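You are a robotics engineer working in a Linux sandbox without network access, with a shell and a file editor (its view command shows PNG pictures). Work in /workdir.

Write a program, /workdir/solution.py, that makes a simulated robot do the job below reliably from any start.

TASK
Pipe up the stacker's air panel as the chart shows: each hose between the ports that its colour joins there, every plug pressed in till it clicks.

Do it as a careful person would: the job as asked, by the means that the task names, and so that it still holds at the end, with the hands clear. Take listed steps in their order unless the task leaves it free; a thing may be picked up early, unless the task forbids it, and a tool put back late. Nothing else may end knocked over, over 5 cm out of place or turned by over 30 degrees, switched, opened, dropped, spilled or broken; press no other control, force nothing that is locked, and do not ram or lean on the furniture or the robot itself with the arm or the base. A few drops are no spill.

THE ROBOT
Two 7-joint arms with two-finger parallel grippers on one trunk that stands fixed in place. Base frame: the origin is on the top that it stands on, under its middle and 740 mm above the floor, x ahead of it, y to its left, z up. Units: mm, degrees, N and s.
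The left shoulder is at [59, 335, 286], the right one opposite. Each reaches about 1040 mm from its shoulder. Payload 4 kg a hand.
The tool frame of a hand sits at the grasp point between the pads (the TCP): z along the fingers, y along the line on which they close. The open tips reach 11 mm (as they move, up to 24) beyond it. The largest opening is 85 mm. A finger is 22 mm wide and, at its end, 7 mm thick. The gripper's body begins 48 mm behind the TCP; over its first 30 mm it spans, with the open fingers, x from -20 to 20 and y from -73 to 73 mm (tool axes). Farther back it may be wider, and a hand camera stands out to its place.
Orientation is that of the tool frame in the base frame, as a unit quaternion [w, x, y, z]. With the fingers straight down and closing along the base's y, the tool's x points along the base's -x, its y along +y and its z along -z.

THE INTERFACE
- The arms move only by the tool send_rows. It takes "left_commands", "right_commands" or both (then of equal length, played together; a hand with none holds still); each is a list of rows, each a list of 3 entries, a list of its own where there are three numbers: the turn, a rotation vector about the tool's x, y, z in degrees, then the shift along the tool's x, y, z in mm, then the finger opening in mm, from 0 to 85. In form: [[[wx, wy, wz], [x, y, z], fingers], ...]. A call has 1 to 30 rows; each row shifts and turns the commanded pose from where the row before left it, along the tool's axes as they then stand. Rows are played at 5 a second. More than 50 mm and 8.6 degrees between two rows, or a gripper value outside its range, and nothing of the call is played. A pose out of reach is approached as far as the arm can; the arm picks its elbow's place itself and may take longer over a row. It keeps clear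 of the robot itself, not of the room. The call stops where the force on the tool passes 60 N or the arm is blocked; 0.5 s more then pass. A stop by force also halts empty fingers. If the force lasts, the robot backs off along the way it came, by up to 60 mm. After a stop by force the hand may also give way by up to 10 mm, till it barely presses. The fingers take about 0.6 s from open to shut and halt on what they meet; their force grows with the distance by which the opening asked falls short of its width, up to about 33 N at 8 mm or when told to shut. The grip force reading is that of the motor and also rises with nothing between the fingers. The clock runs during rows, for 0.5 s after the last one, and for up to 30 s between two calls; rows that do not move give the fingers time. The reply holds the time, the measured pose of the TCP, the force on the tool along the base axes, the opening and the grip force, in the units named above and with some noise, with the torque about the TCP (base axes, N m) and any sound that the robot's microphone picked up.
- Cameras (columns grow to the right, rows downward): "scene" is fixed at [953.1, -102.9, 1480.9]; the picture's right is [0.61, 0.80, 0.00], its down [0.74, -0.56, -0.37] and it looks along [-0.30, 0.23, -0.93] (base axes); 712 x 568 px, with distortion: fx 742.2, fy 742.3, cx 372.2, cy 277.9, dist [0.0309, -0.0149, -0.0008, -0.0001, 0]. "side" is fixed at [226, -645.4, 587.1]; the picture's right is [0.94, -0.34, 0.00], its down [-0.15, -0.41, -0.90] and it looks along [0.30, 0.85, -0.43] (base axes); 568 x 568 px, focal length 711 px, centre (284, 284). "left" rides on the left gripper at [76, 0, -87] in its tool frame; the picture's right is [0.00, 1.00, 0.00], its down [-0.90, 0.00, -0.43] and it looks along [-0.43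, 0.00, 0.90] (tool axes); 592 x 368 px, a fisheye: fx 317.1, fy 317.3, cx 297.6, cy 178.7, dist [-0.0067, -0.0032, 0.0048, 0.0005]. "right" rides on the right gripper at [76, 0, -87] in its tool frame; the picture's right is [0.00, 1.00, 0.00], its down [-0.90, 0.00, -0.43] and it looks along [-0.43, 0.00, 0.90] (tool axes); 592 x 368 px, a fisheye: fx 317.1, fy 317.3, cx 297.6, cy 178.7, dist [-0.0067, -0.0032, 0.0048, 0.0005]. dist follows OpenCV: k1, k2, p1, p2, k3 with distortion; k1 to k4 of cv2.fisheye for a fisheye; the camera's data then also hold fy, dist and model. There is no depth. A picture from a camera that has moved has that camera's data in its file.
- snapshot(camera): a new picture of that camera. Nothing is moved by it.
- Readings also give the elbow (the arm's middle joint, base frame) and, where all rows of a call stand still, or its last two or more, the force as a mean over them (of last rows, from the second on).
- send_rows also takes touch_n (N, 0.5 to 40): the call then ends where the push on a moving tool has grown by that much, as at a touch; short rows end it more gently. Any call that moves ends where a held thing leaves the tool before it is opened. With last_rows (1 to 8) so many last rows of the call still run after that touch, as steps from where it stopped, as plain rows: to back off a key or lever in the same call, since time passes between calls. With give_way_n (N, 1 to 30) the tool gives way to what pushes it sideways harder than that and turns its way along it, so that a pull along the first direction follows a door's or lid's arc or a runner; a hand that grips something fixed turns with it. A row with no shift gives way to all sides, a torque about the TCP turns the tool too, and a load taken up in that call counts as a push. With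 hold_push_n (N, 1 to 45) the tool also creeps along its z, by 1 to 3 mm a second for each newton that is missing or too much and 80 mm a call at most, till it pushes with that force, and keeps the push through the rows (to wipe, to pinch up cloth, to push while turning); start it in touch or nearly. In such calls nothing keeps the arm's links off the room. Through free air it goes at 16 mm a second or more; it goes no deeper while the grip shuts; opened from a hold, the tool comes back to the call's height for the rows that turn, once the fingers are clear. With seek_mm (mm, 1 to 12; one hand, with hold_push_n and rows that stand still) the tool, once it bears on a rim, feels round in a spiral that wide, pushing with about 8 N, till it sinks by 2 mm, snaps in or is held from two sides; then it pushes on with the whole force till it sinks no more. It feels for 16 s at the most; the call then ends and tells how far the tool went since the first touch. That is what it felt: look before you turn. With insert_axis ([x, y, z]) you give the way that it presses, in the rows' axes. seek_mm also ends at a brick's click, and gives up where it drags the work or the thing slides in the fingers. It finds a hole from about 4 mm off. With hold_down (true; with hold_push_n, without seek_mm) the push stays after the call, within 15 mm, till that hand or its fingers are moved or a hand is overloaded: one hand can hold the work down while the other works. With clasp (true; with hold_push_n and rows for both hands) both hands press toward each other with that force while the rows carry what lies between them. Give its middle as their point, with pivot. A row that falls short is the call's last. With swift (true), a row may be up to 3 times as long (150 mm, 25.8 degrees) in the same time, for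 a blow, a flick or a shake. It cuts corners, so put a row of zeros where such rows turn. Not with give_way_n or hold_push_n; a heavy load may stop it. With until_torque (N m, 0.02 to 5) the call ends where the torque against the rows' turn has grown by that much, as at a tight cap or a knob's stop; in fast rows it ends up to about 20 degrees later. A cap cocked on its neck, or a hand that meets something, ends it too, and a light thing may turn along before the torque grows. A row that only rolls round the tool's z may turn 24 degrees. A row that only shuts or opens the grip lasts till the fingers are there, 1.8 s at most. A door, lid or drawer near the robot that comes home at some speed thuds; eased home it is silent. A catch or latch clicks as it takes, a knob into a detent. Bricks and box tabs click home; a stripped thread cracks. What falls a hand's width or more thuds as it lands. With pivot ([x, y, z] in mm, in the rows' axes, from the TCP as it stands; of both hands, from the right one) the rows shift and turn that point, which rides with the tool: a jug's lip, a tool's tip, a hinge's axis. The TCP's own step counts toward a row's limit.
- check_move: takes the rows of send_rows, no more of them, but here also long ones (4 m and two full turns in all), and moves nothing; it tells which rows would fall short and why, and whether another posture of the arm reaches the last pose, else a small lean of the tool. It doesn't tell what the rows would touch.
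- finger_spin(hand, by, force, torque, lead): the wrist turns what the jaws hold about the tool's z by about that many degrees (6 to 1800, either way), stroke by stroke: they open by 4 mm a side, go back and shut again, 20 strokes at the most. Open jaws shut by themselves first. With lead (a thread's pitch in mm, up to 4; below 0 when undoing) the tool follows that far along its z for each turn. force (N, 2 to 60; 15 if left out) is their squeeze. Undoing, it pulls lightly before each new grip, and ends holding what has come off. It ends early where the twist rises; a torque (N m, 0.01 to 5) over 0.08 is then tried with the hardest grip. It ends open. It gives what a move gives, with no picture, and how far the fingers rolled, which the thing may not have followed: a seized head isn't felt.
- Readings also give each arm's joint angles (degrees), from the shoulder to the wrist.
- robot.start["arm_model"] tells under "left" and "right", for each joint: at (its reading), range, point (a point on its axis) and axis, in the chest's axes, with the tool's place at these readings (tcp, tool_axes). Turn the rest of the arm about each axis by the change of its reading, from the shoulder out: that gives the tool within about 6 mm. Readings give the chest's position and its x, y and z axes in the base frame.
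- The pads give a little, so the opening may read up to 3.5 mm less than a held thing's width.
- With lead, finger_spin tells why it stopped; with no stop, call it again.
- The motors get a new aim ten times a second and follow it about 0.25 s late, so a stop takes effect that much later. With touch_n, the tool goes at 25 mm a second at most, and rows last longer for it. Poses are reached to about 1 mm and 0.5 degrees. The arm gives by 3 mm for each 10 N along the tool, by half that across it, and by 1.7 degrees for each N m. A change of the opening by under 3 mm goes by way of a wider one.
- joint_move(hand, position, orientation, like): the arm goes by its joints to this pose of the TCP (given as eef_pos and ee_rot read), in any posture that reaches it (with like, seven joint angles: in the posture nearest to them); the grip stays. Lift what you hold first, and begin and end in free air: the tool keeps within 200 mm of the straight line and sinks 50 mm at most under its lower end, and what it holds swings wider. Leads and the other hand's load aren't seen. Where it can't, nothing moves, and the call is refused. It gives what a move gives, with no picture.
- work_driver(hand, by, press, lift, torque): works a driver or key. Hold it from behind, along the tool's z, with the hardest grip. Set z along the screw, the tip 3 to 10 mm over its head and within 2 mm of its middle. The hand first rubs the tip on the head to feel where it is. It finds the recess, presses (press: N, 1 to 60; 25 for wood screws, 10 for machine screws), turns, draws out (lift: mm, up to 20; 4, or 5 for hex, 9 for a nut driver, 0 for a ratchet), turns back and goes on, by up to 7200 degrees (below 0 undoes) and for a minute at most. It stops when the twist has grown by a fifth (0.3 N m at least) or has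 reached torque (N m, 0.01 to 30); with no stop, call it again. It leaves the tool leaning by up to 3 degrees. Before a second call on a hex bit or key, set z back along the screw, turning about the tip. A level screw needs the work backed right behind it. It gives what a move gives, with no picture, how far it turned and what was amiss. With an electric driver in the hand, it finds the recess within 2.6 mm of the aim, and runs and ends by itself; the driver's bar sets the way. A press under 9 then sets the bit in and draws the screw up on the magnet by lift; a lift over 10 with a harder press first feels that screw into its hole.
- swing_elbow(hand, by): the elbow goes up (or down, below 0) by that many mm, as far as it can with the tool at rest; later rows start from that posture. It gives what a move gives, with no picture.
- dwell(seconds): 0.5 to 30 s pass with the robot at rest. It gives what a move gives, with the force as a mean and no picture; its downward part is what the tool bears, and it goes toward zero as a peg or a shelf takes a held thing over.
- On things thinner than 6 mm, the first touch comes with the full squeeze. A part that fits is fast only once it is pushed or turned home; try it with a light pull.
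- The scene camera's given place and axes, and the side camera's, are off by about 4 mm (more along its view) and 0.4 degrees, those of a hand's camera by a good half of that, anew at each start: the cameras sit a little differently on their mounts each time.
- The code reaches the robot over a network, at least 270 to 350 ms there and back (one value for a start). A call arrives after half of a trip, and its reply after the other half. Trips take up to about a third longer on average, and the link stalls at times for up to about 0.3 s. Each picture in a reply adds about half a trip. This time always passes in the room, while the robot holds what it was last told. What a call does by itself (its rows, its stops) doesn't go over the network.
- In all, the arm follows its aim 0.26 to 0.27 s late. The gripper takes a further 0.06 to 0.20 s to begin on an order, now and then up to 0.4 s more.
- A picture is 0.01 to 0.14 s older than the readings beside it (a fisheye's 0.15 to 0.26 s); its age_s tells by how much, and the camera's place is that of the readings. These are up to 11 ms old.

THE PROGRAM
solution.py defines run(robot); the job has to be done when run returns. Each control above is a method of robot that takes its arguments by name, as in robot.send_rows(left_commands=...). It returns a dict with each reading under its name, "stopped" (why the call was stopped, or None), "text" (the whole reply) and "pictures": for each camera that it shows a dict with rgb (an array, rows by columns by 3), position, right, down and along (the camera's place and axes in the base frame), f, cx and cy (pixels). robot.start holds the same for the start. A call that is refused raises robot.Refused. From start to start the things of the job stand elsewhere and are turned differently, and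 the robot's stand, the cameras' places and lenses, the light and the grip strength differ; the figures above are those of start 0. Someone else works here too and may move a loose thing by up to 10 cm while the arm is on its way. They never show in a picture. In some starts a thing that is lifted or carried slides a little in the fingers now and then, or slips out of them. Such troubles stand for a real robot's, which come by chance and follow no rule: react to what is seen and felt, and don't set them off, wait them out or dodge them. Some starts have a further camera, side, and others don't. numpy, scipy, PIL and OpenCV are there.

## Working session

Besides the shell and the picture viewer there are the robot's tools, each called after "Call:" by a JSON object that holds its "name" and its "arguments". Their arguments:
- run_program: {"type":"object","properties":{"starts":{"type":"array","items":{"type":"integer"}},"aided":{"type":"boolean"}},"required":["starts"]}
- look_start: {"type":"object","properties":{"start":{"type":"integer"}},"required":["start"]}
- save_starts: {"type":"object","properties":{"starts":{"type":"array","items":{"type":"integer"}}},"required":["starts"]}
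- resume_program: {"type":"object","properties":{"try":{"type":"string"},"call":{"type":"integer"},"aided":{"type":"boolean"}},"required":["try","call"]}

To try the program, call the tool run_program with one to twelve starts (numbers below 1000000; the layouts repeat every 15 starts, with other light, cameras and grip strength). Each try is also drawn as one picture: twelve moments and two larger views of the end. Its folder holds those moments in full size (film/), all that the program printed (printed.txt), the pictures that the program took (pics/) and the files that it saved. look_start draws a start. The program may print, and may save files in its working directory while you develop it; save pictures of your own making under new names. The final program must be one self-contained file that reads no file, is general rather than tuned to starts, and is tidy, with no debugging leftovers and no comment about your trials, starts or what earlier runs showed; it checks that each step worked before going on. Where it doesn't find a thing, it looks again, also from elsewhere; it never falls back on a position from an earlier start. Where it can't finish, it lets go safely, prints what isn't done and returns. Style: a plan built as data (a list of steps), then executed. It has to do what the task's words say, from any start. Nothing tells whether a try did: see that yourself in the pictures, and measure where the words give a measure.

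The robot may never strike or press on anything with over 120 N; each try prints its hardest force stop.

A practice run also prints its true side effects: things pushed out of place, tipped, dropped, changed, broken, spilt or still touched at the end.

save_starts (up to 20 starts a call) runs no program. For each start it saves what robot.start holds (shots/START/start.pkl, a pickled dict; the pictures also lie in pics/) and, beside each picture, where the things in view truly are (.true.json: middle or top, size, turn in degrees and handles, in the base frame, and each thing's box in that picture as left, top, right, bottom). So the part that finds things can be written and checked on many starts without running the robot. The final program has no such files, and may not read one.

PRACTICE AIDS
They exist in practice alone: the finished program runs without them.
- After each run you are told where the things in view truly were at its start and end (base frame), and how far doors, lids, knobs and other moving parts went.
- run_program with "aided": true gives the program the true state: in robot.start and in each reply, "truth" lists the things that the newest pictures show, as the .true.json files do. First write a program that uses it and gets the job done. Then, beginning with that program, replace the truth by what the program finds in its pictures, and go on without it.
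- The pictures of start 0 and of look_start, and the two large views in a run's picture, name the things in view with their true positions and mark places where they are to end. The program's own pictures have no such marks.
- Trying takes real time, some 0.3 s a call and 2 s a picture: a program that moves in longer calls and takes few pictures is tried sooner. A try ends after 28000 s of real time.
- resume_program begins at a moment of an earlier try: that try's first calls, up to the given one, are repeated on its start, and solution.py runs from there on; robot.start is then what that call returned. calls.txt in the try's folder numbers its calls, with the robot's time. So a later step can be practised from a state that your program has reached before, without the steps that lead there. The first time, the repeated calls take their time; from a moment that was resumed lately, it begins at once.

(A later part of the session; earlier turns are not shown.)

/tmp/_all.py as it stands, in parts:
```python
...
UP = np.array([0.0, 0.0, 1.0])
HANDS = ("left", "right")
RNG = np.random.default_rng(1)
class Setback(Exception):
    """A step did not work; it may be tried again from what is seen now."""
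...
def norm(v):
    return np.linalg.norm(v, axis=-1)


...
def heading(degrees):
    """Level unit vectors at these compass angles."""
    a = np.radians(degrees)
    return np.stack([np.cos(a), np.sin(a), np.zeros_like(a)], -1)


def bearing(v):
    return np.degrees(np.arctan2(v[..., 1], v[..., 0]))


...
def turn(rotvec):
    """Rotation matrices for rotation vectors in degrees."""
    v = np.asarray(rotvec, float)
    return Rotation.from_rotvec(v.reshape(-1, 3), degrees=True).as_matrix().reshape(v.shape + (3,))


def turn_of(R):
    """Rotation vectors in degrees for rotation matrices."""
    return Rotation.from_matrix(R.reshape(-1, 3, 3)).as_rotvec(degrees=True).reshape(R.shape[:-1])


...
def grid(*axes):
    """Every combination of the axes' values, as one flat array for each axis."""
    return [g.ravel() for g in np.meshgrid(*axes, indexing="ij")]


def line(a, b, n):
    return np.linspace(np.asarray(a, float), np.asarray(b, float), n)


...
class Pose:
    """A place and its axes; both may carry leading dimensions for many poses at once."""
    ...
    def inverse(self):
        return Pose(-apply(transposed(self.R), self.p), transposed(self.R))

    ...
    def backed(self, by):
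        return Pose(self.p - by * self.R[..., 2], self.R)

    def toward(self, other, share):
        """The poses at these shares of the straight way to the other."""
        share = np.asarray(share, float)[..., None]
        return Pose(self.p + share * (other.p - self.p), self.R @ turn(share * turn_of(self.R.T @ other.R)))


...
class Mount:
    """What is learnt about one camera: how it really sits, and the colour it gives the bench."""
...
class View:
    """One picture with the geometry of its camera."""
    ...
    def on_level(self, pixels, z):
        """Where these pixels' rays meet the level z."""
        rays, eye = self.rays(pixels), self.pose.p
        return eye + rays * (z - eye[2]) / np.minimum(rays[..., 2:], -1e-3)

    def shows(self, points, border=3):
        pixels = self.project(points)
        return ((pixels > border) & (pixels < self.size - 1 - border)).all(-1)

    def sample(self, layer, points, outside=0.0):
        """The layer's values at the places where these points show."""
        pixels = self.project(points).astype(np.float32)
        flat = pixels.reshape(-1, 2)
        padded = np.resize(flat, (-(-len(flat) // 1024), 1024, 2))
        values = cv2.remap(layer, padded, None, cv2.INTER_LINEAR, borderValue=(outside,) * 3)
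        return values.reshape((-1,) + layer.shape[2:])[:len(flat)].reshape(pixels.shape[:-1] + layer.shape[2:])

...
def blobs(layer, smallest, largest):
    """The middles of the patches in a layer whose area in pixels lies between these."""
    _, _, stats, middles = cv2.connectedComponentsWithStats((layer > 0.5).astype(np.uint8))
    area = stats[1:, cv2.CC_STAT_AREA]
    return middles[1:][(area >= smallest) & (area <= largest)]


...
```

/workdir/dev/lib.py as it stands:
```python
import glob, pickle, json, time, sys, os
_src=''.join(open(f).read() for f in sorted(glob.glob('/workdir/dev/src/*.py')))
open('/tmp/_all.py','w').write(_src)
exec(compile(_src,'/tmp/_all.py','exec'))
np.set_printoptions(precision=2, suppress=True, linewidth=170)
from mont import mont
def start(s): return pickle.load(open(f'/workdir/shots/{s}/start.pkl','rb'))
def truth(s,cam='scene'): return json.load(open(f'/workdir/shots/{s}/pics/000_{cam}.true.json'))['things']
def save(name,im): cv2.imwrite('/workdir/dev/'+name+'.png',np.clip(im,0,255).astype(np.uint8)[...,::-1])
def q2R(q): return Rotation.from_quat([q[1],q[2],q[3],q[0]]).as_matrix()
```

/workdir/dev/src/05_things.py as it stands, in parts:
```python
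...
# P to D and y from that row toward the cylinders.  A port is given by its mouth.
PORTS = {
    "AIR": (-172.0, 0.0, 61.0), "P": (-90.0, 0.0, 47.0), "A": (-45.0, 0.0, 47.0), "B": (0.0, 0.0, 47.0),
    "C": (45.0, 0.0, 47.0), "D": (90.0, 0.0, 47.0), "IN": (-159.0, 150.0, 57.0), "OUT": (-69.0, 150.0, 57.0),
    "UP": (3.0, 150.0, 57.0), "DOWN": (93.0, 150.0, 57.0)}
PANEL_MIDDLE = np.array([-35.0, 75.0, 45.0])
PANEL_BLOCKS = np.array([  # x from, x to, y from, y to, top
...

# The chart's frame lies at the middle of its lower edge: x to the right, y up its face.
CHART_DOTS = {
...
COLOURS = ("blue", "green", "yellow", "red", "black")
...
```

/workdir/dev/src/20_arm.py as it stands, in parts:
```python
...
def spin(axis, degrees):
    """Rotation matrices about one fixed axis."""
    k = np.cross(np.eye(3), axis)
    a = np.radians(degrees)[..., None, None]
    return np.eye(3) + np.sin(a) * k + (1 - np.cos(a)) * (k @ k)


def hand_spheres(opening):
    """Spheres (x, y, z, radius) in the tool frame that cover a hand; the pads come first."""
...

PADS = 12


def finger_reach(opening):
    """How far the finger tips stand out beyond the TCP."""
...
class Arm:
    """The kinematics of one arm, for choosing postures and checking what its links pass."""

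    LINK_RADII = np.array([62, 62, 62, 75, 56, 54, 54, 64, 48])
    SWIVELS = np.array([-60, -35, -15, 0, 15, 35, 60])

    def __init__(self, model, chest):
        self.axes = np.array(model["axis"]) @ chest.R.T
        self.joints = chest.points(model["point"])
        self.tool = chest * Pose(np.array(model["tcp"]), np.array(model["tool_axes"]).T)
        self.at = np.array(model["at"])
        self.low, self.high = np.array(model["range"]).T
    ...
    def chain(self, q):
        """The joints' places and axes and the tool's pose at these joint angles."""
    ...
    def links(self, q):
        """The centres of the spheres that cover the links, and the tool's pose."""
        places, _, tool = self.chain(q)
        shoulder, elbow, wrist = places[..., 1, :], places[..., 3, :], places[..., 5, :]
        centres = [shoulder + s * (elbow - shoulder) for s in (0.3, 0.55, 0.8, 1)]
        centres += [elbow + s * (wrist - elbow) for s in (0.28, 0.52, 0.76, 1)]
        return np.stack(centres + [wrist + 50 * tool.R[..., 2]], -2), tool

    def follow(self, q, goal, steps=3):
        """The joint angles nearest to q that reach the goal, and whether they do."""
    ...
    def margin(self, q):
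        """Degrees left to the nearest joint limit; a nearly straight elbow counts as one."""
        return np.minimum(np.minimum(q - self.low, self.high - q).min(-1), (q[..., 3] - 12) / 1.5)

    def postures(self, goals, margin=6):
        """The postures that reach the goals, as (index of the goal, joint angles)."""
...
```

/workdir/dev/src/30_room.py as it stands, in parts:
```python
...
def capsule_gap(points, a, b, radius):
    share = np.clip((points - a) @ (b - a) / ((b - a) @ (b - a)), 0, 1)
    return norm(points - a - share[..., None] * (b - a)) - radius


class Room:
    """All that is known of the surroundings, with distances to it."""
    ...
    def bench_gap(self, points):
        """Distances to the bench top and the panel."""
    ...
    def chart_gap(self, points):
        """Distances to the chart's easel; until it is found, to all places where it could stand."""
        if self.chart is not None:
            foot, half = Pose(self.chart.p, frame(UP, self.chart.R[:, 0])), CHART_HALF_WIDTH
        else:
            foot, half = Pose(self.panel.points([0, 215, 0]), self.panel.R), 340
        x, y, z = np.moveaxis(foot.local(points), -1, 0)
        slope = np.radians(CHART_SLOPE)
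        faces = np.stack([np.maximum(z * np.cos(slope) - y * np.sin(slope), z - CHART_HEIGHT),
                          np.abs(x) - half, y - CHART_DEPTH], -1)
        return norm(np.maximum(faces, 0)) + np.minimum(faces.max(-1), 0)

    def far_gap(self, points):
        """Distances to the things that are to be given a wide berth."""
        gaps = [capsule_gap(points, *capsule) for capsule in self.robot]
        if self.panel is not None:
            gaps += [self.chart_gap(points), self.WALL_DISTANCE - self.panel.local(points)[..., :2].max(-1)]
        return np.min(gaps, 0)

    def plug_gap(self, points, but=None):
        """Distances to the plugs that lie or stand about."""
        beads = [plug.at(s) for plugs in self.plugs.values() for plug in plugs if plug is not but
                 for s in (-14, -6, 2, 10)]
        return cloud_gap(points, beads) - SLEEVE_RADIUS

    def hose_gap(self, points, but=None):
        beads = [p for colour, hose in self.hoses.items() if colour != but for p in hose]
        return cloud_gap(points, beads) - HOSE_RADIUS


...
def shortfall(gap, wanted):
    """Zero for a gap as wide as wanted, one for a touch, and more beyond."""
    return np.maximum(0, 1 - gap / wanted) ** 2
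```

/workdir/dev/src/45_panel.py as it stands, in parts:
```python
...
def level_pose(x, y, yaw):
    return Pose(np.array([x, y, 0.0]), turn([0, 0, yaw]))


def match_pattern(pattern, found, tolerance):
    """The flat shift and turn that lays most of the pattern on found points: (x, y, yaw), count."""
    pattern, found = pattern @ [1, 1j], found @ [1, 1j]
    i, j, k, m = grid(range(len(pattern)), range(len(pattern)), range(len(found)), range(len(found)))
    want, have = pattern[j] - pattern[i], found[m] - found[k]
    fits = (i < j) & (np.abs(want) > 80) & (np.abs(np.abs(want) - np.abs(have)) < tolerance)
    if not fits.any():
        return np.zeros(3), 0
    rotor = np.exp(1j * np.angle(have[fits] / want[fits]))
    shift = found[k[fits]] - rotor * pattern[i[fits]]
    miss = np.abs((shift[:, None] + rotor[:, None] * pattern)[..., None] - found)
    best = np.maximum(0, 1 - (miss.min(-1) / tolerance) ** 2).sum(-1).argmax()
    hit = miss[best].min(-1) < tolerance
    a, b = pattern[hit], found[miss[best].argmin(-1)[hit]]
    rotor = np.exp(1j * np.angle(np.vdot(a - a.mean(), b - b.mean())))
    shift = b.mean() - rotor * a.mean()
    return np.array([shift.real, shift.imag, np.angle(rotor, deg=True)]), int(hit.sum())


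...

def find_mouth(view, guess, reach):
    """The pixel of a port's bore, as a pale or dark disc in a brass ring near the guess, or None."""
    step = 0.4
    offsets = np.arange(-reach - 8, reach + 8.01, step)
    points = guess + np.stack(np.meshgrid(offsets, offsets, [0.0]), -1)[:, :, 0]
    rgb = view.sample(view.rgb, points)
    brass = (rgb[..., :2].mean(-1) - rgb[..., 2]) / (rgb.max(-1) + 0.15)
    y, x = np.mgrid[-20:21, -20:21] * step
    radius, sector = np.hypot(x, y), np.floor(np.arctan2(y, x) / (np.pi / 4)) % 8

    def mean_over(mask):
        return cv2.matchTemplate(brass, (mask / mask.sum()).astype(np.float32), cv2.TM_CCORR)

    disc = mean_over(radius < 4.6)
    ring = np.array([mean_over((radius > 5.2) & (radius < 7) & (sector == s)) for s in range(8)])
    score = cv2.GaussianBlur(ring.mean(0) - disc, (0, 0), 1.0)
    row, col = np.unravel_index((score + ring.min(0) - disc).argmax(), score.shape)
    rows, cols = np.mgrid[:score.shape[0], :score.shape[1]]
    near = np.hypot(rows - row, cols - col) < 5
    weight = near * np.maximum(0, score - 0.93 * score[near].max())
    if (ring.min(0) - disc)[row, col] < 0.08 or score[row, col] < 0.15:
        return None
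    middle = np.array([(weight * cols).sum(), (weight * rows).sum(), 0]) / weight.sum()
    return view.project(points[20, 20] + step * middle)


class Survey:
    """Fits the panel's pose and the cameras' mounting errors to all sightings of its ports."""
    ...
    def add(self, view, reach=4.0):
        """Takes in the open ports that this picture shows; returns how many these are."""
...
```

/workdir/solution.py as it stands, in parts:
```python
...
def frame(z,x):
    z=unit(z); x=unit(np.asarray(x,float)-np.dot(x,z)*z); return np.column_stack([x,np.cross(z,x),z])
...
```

View /workdir/dev/m1.png

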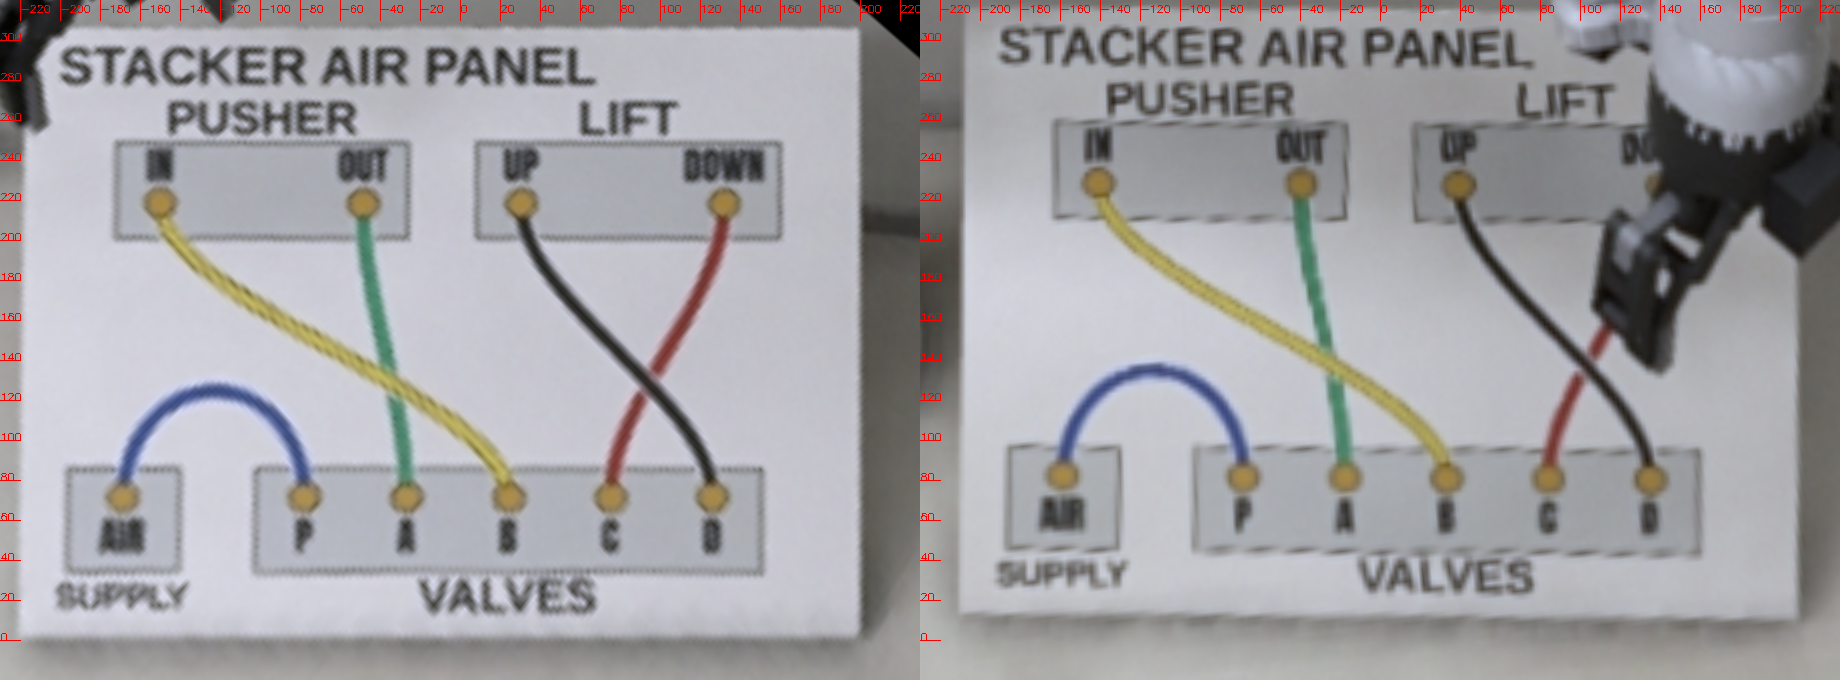

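```bash
cd /workdir/dev/src
python3 - <<'E'
import re
s=open('05_things.py').read()
a=s.index('PORTS = {'); b=s.index('PANEL_MIDDLE')
s=s[:a]+'''PORTS = {
    "AIR": (-170.0, 0.0, 61.0), "P": (-90.0, 0.0, 47.0), "A": (-45.0, 0.0, 47.0), "B": (0.0, 0.0, 47.0),
    "C": (45.0, 0.0, 47.0), "D": (90.0, 0.0, 47.0), "IN": (-155.0, 150.0, 57.0), "OUT": (-65.0, 150.0, 57.0),
    "UP": (5.0, 150.0, 57.0), "DOWN": (95.0, 150.0, 57.0)}
'''+s[b:]
a=s.index("# The chart's frame"); b=s.index('COLOURS')
s=s[:a]+'''# The chart's frame lies on the bench under the middle of its lower edge, x to the right.
# Its dots are given to the right and up its leaning face.
CHART_DOTS = {
    "AIR": (-159, 70), "P": (-68, 70), "A": (-17, 70), "B": (34, 70), "C": (85, 70), "D": (136, 70),
    "IN": (-140, 216), "OUT": (-39, 216), "UP": (40, 216), "DOWN": (141, 216)}
CHART_HALF_WIDTH, CHART_DEPTH, CHART_HEIGHT, CHART_SLOPE = 210.0, 195.0, 266.0, np.radians(61)
CHART_FACE = np.array([[1, 0, 0], [0, np.cos(CHART_SLOPE), np.sin(CHART_SLOPE)]])

'''+s[b:]
open('05_things.py','w').write(s)
s=open('30_room.py').read()
s=s.replace("foot, half = Pose(self.chart.p, frame(UP, self.chart.R[:, 0])), CHART_HALF_WIDTH","foot, half = self.chart, CHART_HALF_WIDTH")
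s=s.replace("        slope = np.radians(CHART_SLOPE)\n","").replace("np.cos(slope)","np.cos(CHART_SLOPE)").replace("np.sin(slope)","np.sin(CHART_SLOPE)")
s=s.replace("[0, 215, 0]","[0, 225, 0]")
open('30_room.py','w').write(s)
s=open('20_arm.py').read()
s=s.replace("LINK_RADII = np.array([62, 62, 62, 75,","LINK_RADII = np.array([60, 60, 75,").replace("(0.3, 0.55, 0.8, 1)","(0.45, 0.72, 1)")
open('20_arm.py','w').write(s)
s=open('45_panel.py').read()
a=s.index('def match_pattern'); b=s.index('def find_mouth')
s=s[:a]+'''def match_pattern(pattern, view, pixels, tolerance):
    """The pose on the bench at which most points of the pattern show at these pixels, and how many do."""
    found = view.on_level(pixels[:60], pattern[:, 2, None, None])[..., :2] @ [1, 1j]
    flat = pattern[:, :2] @ [1, 1j]
    i, j, k, m = grid(*map(np.arange, (len(flat), len(flat), found.shape[1], found.shape[1])))
    want, have = flat[j] - flat[i], found[j, m] - found[i, k]
    fits = (i < j) & (np.abs(want) > 80) & (np.abs(np.abs(want) - np.abs(have)) < tolerance)
    if not fits.any():
        return None, 0
    rotor = np.exp(1j * np.angle(have[fits] / want[fits]))
    shift = found[i, k][fits] - rotor * flat[i[fits]]
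    miss = np.abs((shift[:, None] + rotor[:, None] * flat)[..., None] - found)
    miss = miss[np.maximum(0, 1 - (miss.min(-1) / tolerance) ** 2).sum(-1).argmax()]
    hit = miss.min(-1) < tolerance
    a, b = flat[hit], found[hit, miss.argmin(-1)[hit]]
    yaw = np.angle(np.vdot(a - a.mean(), b - b.mean()))
    shift = b.mean() - np.exp(1j * yaw) * a.mean()
    return level_pose(shift.real, shift.imag, np.degrees(yaw)), int(hit.sum())


def find_panel(view):
    """The panel's rough pose from the pattern of its brass ports, or None."""
    scale = view.f[0] / abs(view.pose.p[2] - 50)
    layer = cv2.morphologyEx(view.layer("brass"), cv2.MORPH_CLOSE, np.ones((3, 3), np.uint8))
    pixels = blobs(layer, 30 * scale ** 2, 700 * scale ** 2)
    pose, count = match_pattern(np.array(list(PORTS.values())), view, pixels, 9.0)
    return pose if count >= 7 else None


def find_chart(view):
    """The chart's pose from the pattern of its amber dots, or None."""
    layer = cv2.morphologyEx(view.layer("brass") - view.layer("yellow"), cv2.MORPH_OPEN, np.ones((3, 3), np.uint8))
    dots = np.array(list(CHART_DOTS.values())) @ CHART_FACE + 2 * UP
    pose, count = match_pattern(dots, view, blobs(layer, 12, 900), 7.0)
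    return pose if count >= 8 else None


def read_chart(view, chart):
    """{colour: its two ports}, from the colour of the line that leaves each dot; None if unclear."""
    radius, angle = grid(np.arange(11, 19, 2), np.arange(0, 360, 6))
    ring = radius[:, None] * heading(angle)[:, :2]
    joins = {colour: [] for colour in COLOURS}
    for name, place in CHART_DOTS.items():
        points = chart.points((place + ring) @ CHART_FACE + 2 * UP)
        strength = {c: np.sort(view.sample(view.layer(c), points))[-10:].mean() for c in COLOURS}
        strength["black"] = min(strength["black"], 0.4)  # a dot's name is black too
        colour = max(strength, key=strength.get)
        if strength[colour] > 0.3 and view.shows(points).all():
            joins[colour].append(name)
    return joins if all(len(ports) == 2 for ports in joins.values()) else None


'''+s[b:]
open('45_panel.py','w').write(s)
E
cat > 60_rig.py <<'E'
# ---------------------------------------------------------------- driving the robot

class Rig:
    """The robot's controls and its latest readings."""

    def __init__(self, robot):
        self.robot, self.now = robot, robot.start
        chest = Pose(np.array(self.now["chest position"]), np.array(self.now["chest axes"]).T)
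        self.arms = {hand: Arm(self.now["arm_model"][hand], chest) for hand in HANDS}
        self.mounts = {hand: Mount([2.5] * 3 + [0.3] * 3) for hand in HANDS}
        self.mounts["scene"] = Mount([6.0] * 3 + [0.5] * 3)
        self.opening = {hand: 85.0 for hand in HANDS}
        self.snaps = 0

    def call(self, control, **arguments):
        try:
            self.now = getattr(self.robot, control)(**arguments)
        except self.robot.Refused as refusal:
            raise Setback(f"{control} was refused: {refusal}") from refusal
        heard = str(self.now.get("heard", ""))
        self.snaps += "snap" in heard or "click" in heard
        return self.now["stopped"]

    def pose(self, hand):
        w, x, y, z = self.now[hand + "_ee_rot"]
        return Pose(np.array(self.now[hand + "_eef_pos"]), Rotation.from_quat([x, y, z, w]).as_matrix())

    def joints(self, hand):
        return np.array(self.now[hand + "_joint angles"])

    def width(self, hand):
        return self.now[hand + "_grip_width"]

    def force(self, hand):
        return np.array(self.now.get(hand + "_mean force", self.now[hand + "_contact_force"]))

    def look(self, camera):
        picture = self.robot.snapshot(camera=camera)["pictures"][camera]
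        hand = (self.pose(camera), self.width(camera)) if camera in HANDS else ()
        return View(picture, self.mounts[camera], *hand)

    def move(self, hand, *goals, mm=25.0, degrees=6.0, opening=None, **options):
        """Takes the tool straight from goal to goal; returns why it was stopped, or None."""
        if opening is not None:
            self.opening[hand] = float(opening)
        rows, at = [], self.pose(hand)
        for goal in goals:
            count = int(max(1, np.ceil(norm(goal.p - at.p) / mm), np.ceil(norm(turn_of(at.R.T @ goal.R)) / degrees)))
            way = at.toward(goal, np.linspace(0, 1, count + 1))
            steps = way[:-1].inverse() * way[1:]
            rows += [[w.tolist(), s.tolist(), self.opening[hand]] for w, s in zip(turn_of(steps.R), steps.p)]
            at = goal
        for first in range(0, len(rows), 30):
            stopped = self.call("send_rows", **{hand + "_commands": rows[first:first + 30]}, **options)
            if stopped:
                return stopped
        return None

    def stay(self, hand, rows=1, opening=None, **options):
        """Rows that leave the tool where it is, to work the fingers or to press."""
        if opening is not None:
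            self.opening[hand] = float(opening)
        still = [[[0, 0, 0], [0, 0, 0], self.opening[hand]]] * rows
        return self.call("send_rows", **{hand + "_commands": still}, **options)

    def swing(self, hand, q, goal=None):
        """Takes the arm by its joints to this posture."""
        goal = goal or self.arms[hand].chain(q)[2]
        x, y, z, w = Rotation.from_matrix(goal.R).as_quat()
        stopped = self.call("joint_move", hand=hand, position=goal.p.tolist(), orientation=[w, x, y, z], like=q.tolist())
        if stopped:
            raise Setback(f"the {hand} arm was stopped on its way: {stopped}")


E
cat > 65_route.py <<'E'
# ---------------------------------------------------------------- getting about

class Pilot:
    """Moves one arm at a time through the room without hitting anything."""

    def __init__(self, rig, room):
        self.rig, self.room = rig, room

    def set_robot(self, hand):
        """Makes the mast, the arms' feet and the other arm obstacles for this hand."""
        capsules = [(0 * UP, 900 * UP, 28), (np.array([-60.0, 0, 60]), 60 * UP, 70)]
        for arm in self.rig.arms.values():
            capsules += [(arm.shoulder * [1, 1, 0], arm.shoulder - 60 * UP, 48), (arm.shoulder - 40 * UP, arm.shoulder, 72)]
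        other = HANDS[hand == "left"]
        places, _, tool = self.rig.arms[other].chain(self.rig.joints(other))
        capsules += [(places[1], places[3], 72), (places[3], places[5], 68), (places[5], tool.backed(30).p, 95)]
        self.room.robot = capsules

    def link_gaps(self, hand, q):
        """How near the arm's links come to hard things and to hoses, and the tool's pose."""
        arm = self.rig.arms[hand]
        links, tool = arm.links(q)
        hard = (np.minimum(self.room.far_gap(links), links[..., 2] - 70) - arm.LINK_RADII).min(-1)
        upper = np.stack([arm.shoulder + 0 * tool.p, links[..., 0, :], links[..., 1, :]], -2)
        own = np.min([norm(tool.backed(back).p[..., None, :] - upper).min(-1) for back in (0, 100, 200)], 0) - 150
        return np.minimum(hard, own), (self.room.hose_gap(links) - arm.LINK_RADII).min(-1), tool

    def _hazard(self, hand, q, load):
        """For postures on the way: the gap to hard things and a cost for coming near hoses."""
        hard, soft, tool = self.link_gaps(hand, q)
        spheres = hand_spheres(max(self.rig.width(hand), 16))[PADS - 12::1]
        points, room = tool.points(spheres[:, :3]), self.room
        gaps = np.min([room.bench_gap(points), room.far_gap(points), room.plug_gap(points)], 0)
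        hard = np.minimum(hard, (gaps - spheres[:, 3]).min(-1))
        cost = shortfall(np.minimum(soft, (room.hose_gap(points) - spheres[:, 3]).min(-1)), 45)
        if load is not None:
            hose = load(tool)
            raised = np.where(hose[..., 2] > 12, room.bench_gap(hose), room.bench_gap(hose * [1, 1, 0] + 60 * UP) - 40)
            cost += shortfall(np.min([raised + 15, room.far_gap(hose), room.hose_gap(hose)], 0).clip(0).min(-1), 45)
        return hard, cost

    def _rate(self, hand, routes, load, count=14):
        """The cost in seconds, with surcharges, of routes through postures; infinite if they hit something."""
        share = np.linspace(0, 1, count)[:, None]
        q = routes[:, :-1, None] + share * np.diff(routes, axis=1)[:, :, None]
        hard, soft = self._hazard(hand, q, load)
        ends = np.minimum(hard[:, 0, 0], hard[:, -1, -1])
        seconds = np.abs(np.diff(routes, axis=1)).max(-1) / 19
        cost = (1.3 + seconds * (1 + (25 * soft + 6 * shortfall(hard, 50)).mean(-1))).sum(-1) + 8 * soft.max((1, 2))
        return np.where(hard.min((1, 2)) < np.minimum(18, ends - 3), np.inf, cost)

    def route(self, hand, start, end, load=None):
        """The cheapest way found between two postures: (cost, postures to pass)."""
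        arm = self.rig.arms[hand]
        best = np.array([start, end])
        best_cost = self._rate(hand, best[None], load, 30)[0]
        least = 1.3 + np.abs(end - start).max() / 19
        for stops, spread in ((1, 12), (2, 12), (2, 25), (1, 35), (3, 35)):
            if best_cost < least + 2 + 1.5 * stops + spread / 6:
                break
            shares = np.sort(RNG.beta(*[(2, 0.6, 0.8)[stops - 1]] * 2, (24, stops)), axis=1)[..., None]
            via = start + shares * (end - start) + spread * RNG.standard_normal((24, stops, 7)) * [0.5, 0.3, 0.5, 0.6, 1, 1, 1]
            via[..., 1] -= np.sign(via[..., 1]) * RNG.uniform(5, 35, (24, 1))
            via = np.clip(via, arm.low + 6, arm.high - 6)
            via[..., 3] = np.maximum(via[..., 3], 25)
            routes = np.concatenate([np.tile(start, (24, 1, 1)), via, np.tile(end, (24, 1, 1))], 1)
            costs = self._rate(hand, routes, load, 20 - 3 * stops)
            if costs.min() < best_cost:
                best, best_cost = routes[costs.argmin()], costs.min()
        return best_cost, best

    def _legs(self, hand, start, end):
        """Splits a move by the joints into parts in which the tool strays little."""
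        places = self.rig.arms[hand].chain(line(start, end, 15))[2].p
        strays = capsule_gap(places, places[0], places[-1] + 1e-3, 0).max()
        sinks = min(places[0, 2], places[-1, 2]) - places[:, 2].min()
        if strays < 150 and sinks < 35:
            return [end]
        middle = (start + end) / 2
        return self._legs(hand, start, middle) + self._legs(hand, middle, end)

    def travel(self, hand, postures, goals=None, load=None):
        """Goes to the first of these postures that can be reached at a fair cost; returns its index."""
        self.set_robot(hand)
        start, found = self.rig.joints(hand), []
        for i, end in enumerate(postures[:6]):
            cost, way = self.route(hand, start, end, load)
            found.append((cost + 3 * i, i, way))
            if min(f[0] for f in found) < 12 + 4 * i + np.abs(end - start).max() / 19:
                break
        cost, i, way = min(found, key=lambda f: f[0], default=(np.inf, None, None))
        if not np.isfinite(cost):
            raise Setback(f"no free way for the {hand} arm")
        stops = [q for a, b in itertools.pairwise(way) for q in self._legs(hand, a, b)]
        for q in stops[:-1]:
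            self.rig.swing(hand, q)
        self.rig.swing(hand, stops[-1], None if goals is None else goals[i])
        return i

    def travel_time(self, hand, q):
        return np.abs(q - self.rig.joints(hand)).max(-1) / 19

    def look_at(self, hand, target, distances, elevations, azimuths, rate=None):
        """Takes a picture of the target with the hand's camera, from the handiest of these sides."""
        self.set_robot(hand)
        distance, elevation, azimuth, roll = grid(distances, elevations, azimuths, np.arange(0, 360, 45))
        out = heading(azimuth) * np.cos(np.radians(elevation))[:, None] + UP * np.sin(np.radians(elevation))[:, None]
        eyes = Pose(target + distance[:, None] * out, frame(-out, heading(azimuth + 90)) @ spin(UP, roll))
        tools = eyes * Pose(HAND_EYE, frame(HAND_GAZE, [0, 1, 0])).inverse()
        tools = tools[(tools.R[:, 2, 2] < -0.25) & (tools.p[:, 2] > 60)]
        index, q = self.rig.arms[hand].postures(tools, 10)
        cost = self.travel_time(hand, q) + (0 if rate is None else rate(tools[index]))
        keep = np.argsort(cost)[:300]
        hard, soft = self._hazard(hand, q[keep], None)
        cost = np.where(hard > 25, cost[keep] + 30 * soft + 6 * shortfall(hard, 70), np.inf)
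        self.travel(hand, q[keep[np.argsort(cost)[:np.isfinite(cost).sum()]]])
        return self.rig.look(hand)


E
python3 - <<'E'
s=open('20_arm.py').read()
s=s.replace("PADS = 12\n","""PADS = 12
HAND_EYE = np.array([76.0, 0.0, -87.0])   # a hand camera's place in the tool frame
HAND_GAZE = np.array([-0.30, 0.0, 0.95])  # the middle of what it sees past the fingers
""")
open('20_arm.py','w').write(s)
E
cd /workdir/dev; python3 -c "
import numpy as np
al=np.array([-0.43,0,0.9]); dn=np.array([-0.9,0,-0.43]); t=np.radians(-8); print(al*np.cos(t)+dn*np.sin(t))"
cat > log.py <<'E'

# ---- dev logging
import pickle, time, sys
np.set_printoptions(precision=1, suppress=True, linewidth=200)
LOG=[]
_call=Rig.call; _look=Rig.look
def _c(self,control,**k):
    t=time.time(); cpu=time.process_time()-getattr(self,'_cpu',0)
    try:
        r=_call(self,control,**k)
    finally:
        self._n=getattr(self,'_n',0)+1; self._cpu=time.process_time()
    h=k.get('hand') or ('left' if 'left_commands' in k else 'right')
    n=self.now; ex={a:b for a,b in k.items() if a in('touch_n','hold_push_n','seek_mm')}
    like=' dq %.0f'%np.abs(np.array(k['like'])-self.joints(h)).max() if 'like' in k else ' rows %d'%len(k.get(h+'_commands',[]))
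    print(f"   #{self._n} t={n['time']:.0f} cpu {cpu:.1f} real {time.time()-t:.0f} {control[:5]} {h[0]}{like} {ex or ''} p{self.pose(h).p} q{self.joints(h).round().astype(int)} F{self.force(h)} w{self.width(h)} {n.get('heard','')} {[v for a,v in n.items() if 'first touch' in a] or ''} {(r or '')[:90]}",flush=True)
    return r
def _l(self,camera):
    cpu=time.process_time()-getattr(self,'_cpu',0)
    r=self.robot.snapshot(camera=camera); self._n=getattr(self,'_n',0)+1; self._cpu=time.process_time()
    picture=r['pictures'][camera]
    hand = (self.pose(camera), self.width(camera)) if camera in HANDS else ()
    v=View(picture, self.mounts[camera], *hand); v.n=self._n; v.truth=r.get('truth')
    who=sys._getframe(1).f_code.co_name+'<'+sys._getframe(2).f_code.co_name
    P=dict(picture); P['rgb']=cv2.imencode('.png',picture['rgb'])[1]
    with open('log.pkl','ab') as f: pickle.dump(dict(n=self._n,cam=camera,who=who,pic=P,now={k:x for k,x in self.now.items() if k not in('pictures','arm_model','text','truth')},truth=r.get('truth'),err=self.mounts[camera].error.copy()),f)
    print(f'   #{self._n} look {camera} ({who}) cpu {cpu:.1f}',flush=True)
    return v
Rig.call=_c; Rig.look=_l
E
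cat > e4.py <<'E'
def run(robot):
    print('wall',time.time())
    rig=Rig(robot); room=Room(); pilot=Pilot(rig,room); sv=Survey(room,rig.mounts)
    room.panel=find_panel(rig.look('scene'))
    yaw=bearing(room.panel.R[:,0])
    v=pilot.look_at('left',room.panel.points([0,330,130]),[330,400],[45,55],yaw-90+np.array([-30,0,30]))
    room.chart=find_chart(v); print('chart',room.chart, room.chart and read_chart(v,room.chart))
    used=[]
    def differs(t): return sum(8*shortfall(norm(turn_of(u.T@t.R)),130) for u in used)
    for k in range(4):
        v=pilot.look_at('left',room.panel.points(PANEL_MIDDLE+([0,0,0],[-70,0,0],[70,0,0],[0,0,0])[k]),[(270,200,200,270)[k]],[55,70,85],np.arange(0,360,45),differs)
        used.append(v.tool.R)
        print('ports',sv.add(v,14 if k==0 else 6),room.panel.p,bearing(room.panel.R[:,0]),rig.mounts['left'].error)
    print('wall',time.time())
E
cat > build.sh <<'E'
#!/bin/bash
cd /workdir/dev
if [ "$1" = final ]; then cat src/*.py > ../solution.py; else cat src/*.py log.py $1 > ../solution.py; fi
python3 -m py_compile ../solution.py && wc -l ../solution.py; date
E
chmod +x build.sh
cat > fake.py <<'E'
# kinematic stand-in for the robot, to try the planning offline
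from lib import *
class Fake:
    class Refused(Exception): pass
    def __init__(s,k):
        s.start=start(k); s.now=dict(s.start); s.t=0
        chest=Pose(np.array(s.start['chest position']),np.array(s.start['chest axes']).T)
        s.arms={h:Arm(s.start['arm_model'][h],chest) for h in HANDS}
    def _set(s,h,q):
        T=s.arms[h].chain(q)[2]; x,y,z,w=Rotation.from_matrix(T.R).as_quat()
        s.now={**s.now,h+'_joint angles':list(q),h+'_eef_pos':list(T.p),h+'_ee_rot':[w,x,y,z],'time':s.t,'stopped':None}; return s.now
    def joint_move(s,hand,position,orientation,like):
        s.t+=1.3+np.abs(np.array(like)-s.now[hand+'_joint angles']).max()/19; return s._set(hand,np.array(like))
    def send_rows(s,**k):
        h='left' if 'left_commands' in k else 'right'; q=np.array(s.now[h+'_joint angles']); T=s.arms[h].chain(q)[2]
        for w,d,g in k[h+'_commands']:
            T=T*Pose(np.array(d,float),turn(w)); q,ok=s.arms[h].follow(q,T); s.t+=.2
            if not ok or s.arms[h].margin(q)<0: print('      !! short',q)
        s.t+=.9; s.now={**s.now,h+'_grip_width':g if g>0 else 16}
        return s._set(h,q)
    def snapshot(s,camera): return {'pictures':{camera:s.start['pictures'][camera]}}
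E
cat > t4.py <<'E'
from fake import *
exec(open('log.py').read()); exec(open('e4.py').read())
os.chdir('/tmp')
for k in (0,9): run(Fake(k))
E
python3 t4.py | cut -c1-170
```

```text
[-0.30055948  0.          0.9510857 ]
wall 1797868046.3436644
   #1 look scene (run<<module>) cpu 0.8
   #2 t=3 cpu 0.2 real 0 joint l dq 0  p[503.6 471.  287.1] q[  21   53   43   59   13  106 -117] F[ 0.7 -0.6  0. ] w85.4   
   #3 look left (look_at<run) cpu 0.0
chart None None
   #4 t=5 cpu 0.2 real 0 joint l dq 0  p[573.9 365.3 211.4] q[  11   42   21   66   -5   86 -127] F[ 0.7 -0.6  0. ] w85.4   
   #5 look left (look_at<run) cpu 0.0
ports 2 [623.4 351.3   0. ] 44.92171359643709 [-0.   0.6 -1.4 -0.1 -0.  -0. ]
   #6 t=9 cpu 0.2 real 0 joint l dq 0  p[494.6 363.  144.7] q[  26   37   61  110  -53   63 -163] F[ 0.7 -0.6  0. ] w85.4   
   #7 look left (look_at<run) cpu 0.0
ports 2 [623.8 351.2   0. ] 44.92904554771669 [-0.   0.8 -1.9 -0.1 -0.  -0. ]
   #8 t=15 cpu 0.3 real 0 joint l dq 0  p[557.2 390.6 134.8] q[  3  29   0 109  34  31 -75] F[ 0.7 -0.6  0. ] w85.4   
   #9 look left (look_at<run) cpu 0.0
ports 2 [624.  351.1   0. ] 44.93272428301712 [-0.   0.9 -2.2 -0.1 -0.  -0. ]
   #10 t=18 cpu 0.3 real 0 joint l dq 0  p[500.  285.3 179.5] q[ 32  28   0 110  49  56 -60] F[ 0.7 -0.6  0. ] w85.4   
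   #11 look left (look_at<run) cpu 0.0
ports 2 [624.2 351.    0. ] 44.93524863603308 [-0.   1.  -2.4 -0.1 -0.  -0. ]
wall 1797868047.5980992
wall 1797868047.629605
   #1 look scene (run<<module>) cpu 2.1
   #2 t=3 cpu 0.1 real 0 joint l dq 0  p[ 98.  626.6 287.1] q[ -43   33   26   91   18  101 -143] F[ 0.2 -0.5 -0.8] w85.1   
   #3 look left (look_at<run) cpu 0.0
chart None None
   #4 t=5 cpu 0.1 real 0 joint l dq 0  p[316.2 569.5 160.7] q[ -27   52   19   76   -2  101 -129] F[ 0.2 -0.5 -0.8] w85.1   
   #5 look left (look_at<run) cpu 0.0
ports 0 [282.9 541.2   0. ] 89.3546639318373 [0. 0. 0. 0. 0. 0.]
   #6 t=8 cpu 0.1 real 0 joint l dq 0  p[206.7 512.8 117.6] q[ -33   44   53  116  -34   81 -161] F[ 0.2 -0.5 -0.8] w85.1   
   #7 look left (look_at<run) cpu 0.0
ports 0 [282.9 541.2   0. ] 89.3546639318373 [0. 0. 0. 0. 0. 0.]
   #8 t=13 cpu 0.1 real 0 joint l dq 0  p[240.5 530.8 133.5] q[-21  20   0 130  33  48 -92] F[ 0.2 -0.5 -0.8] w85.1   
   #9 look left (look_at<run) cpu 0.0
ports 0 [282.9 541.2   0. ] 89.3546639318373 [0. 0. 0. 0. 0. 0.]
   #10 t=17 cpu 0.1 real 0 joint l dq 0  p[274.9 474.4 198.2] q[-47  21 -43 117  29  73 -52] F[ 0.2 -0.5 -0.8] w85.1   
   #11 look left (look_at<run) cpu 0.0
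ports 0 [282.9 541.2   0. ] 89.3546639318373 [0. 0. 0. 0. 0. 0.]
wall 1797868048.2594786
```

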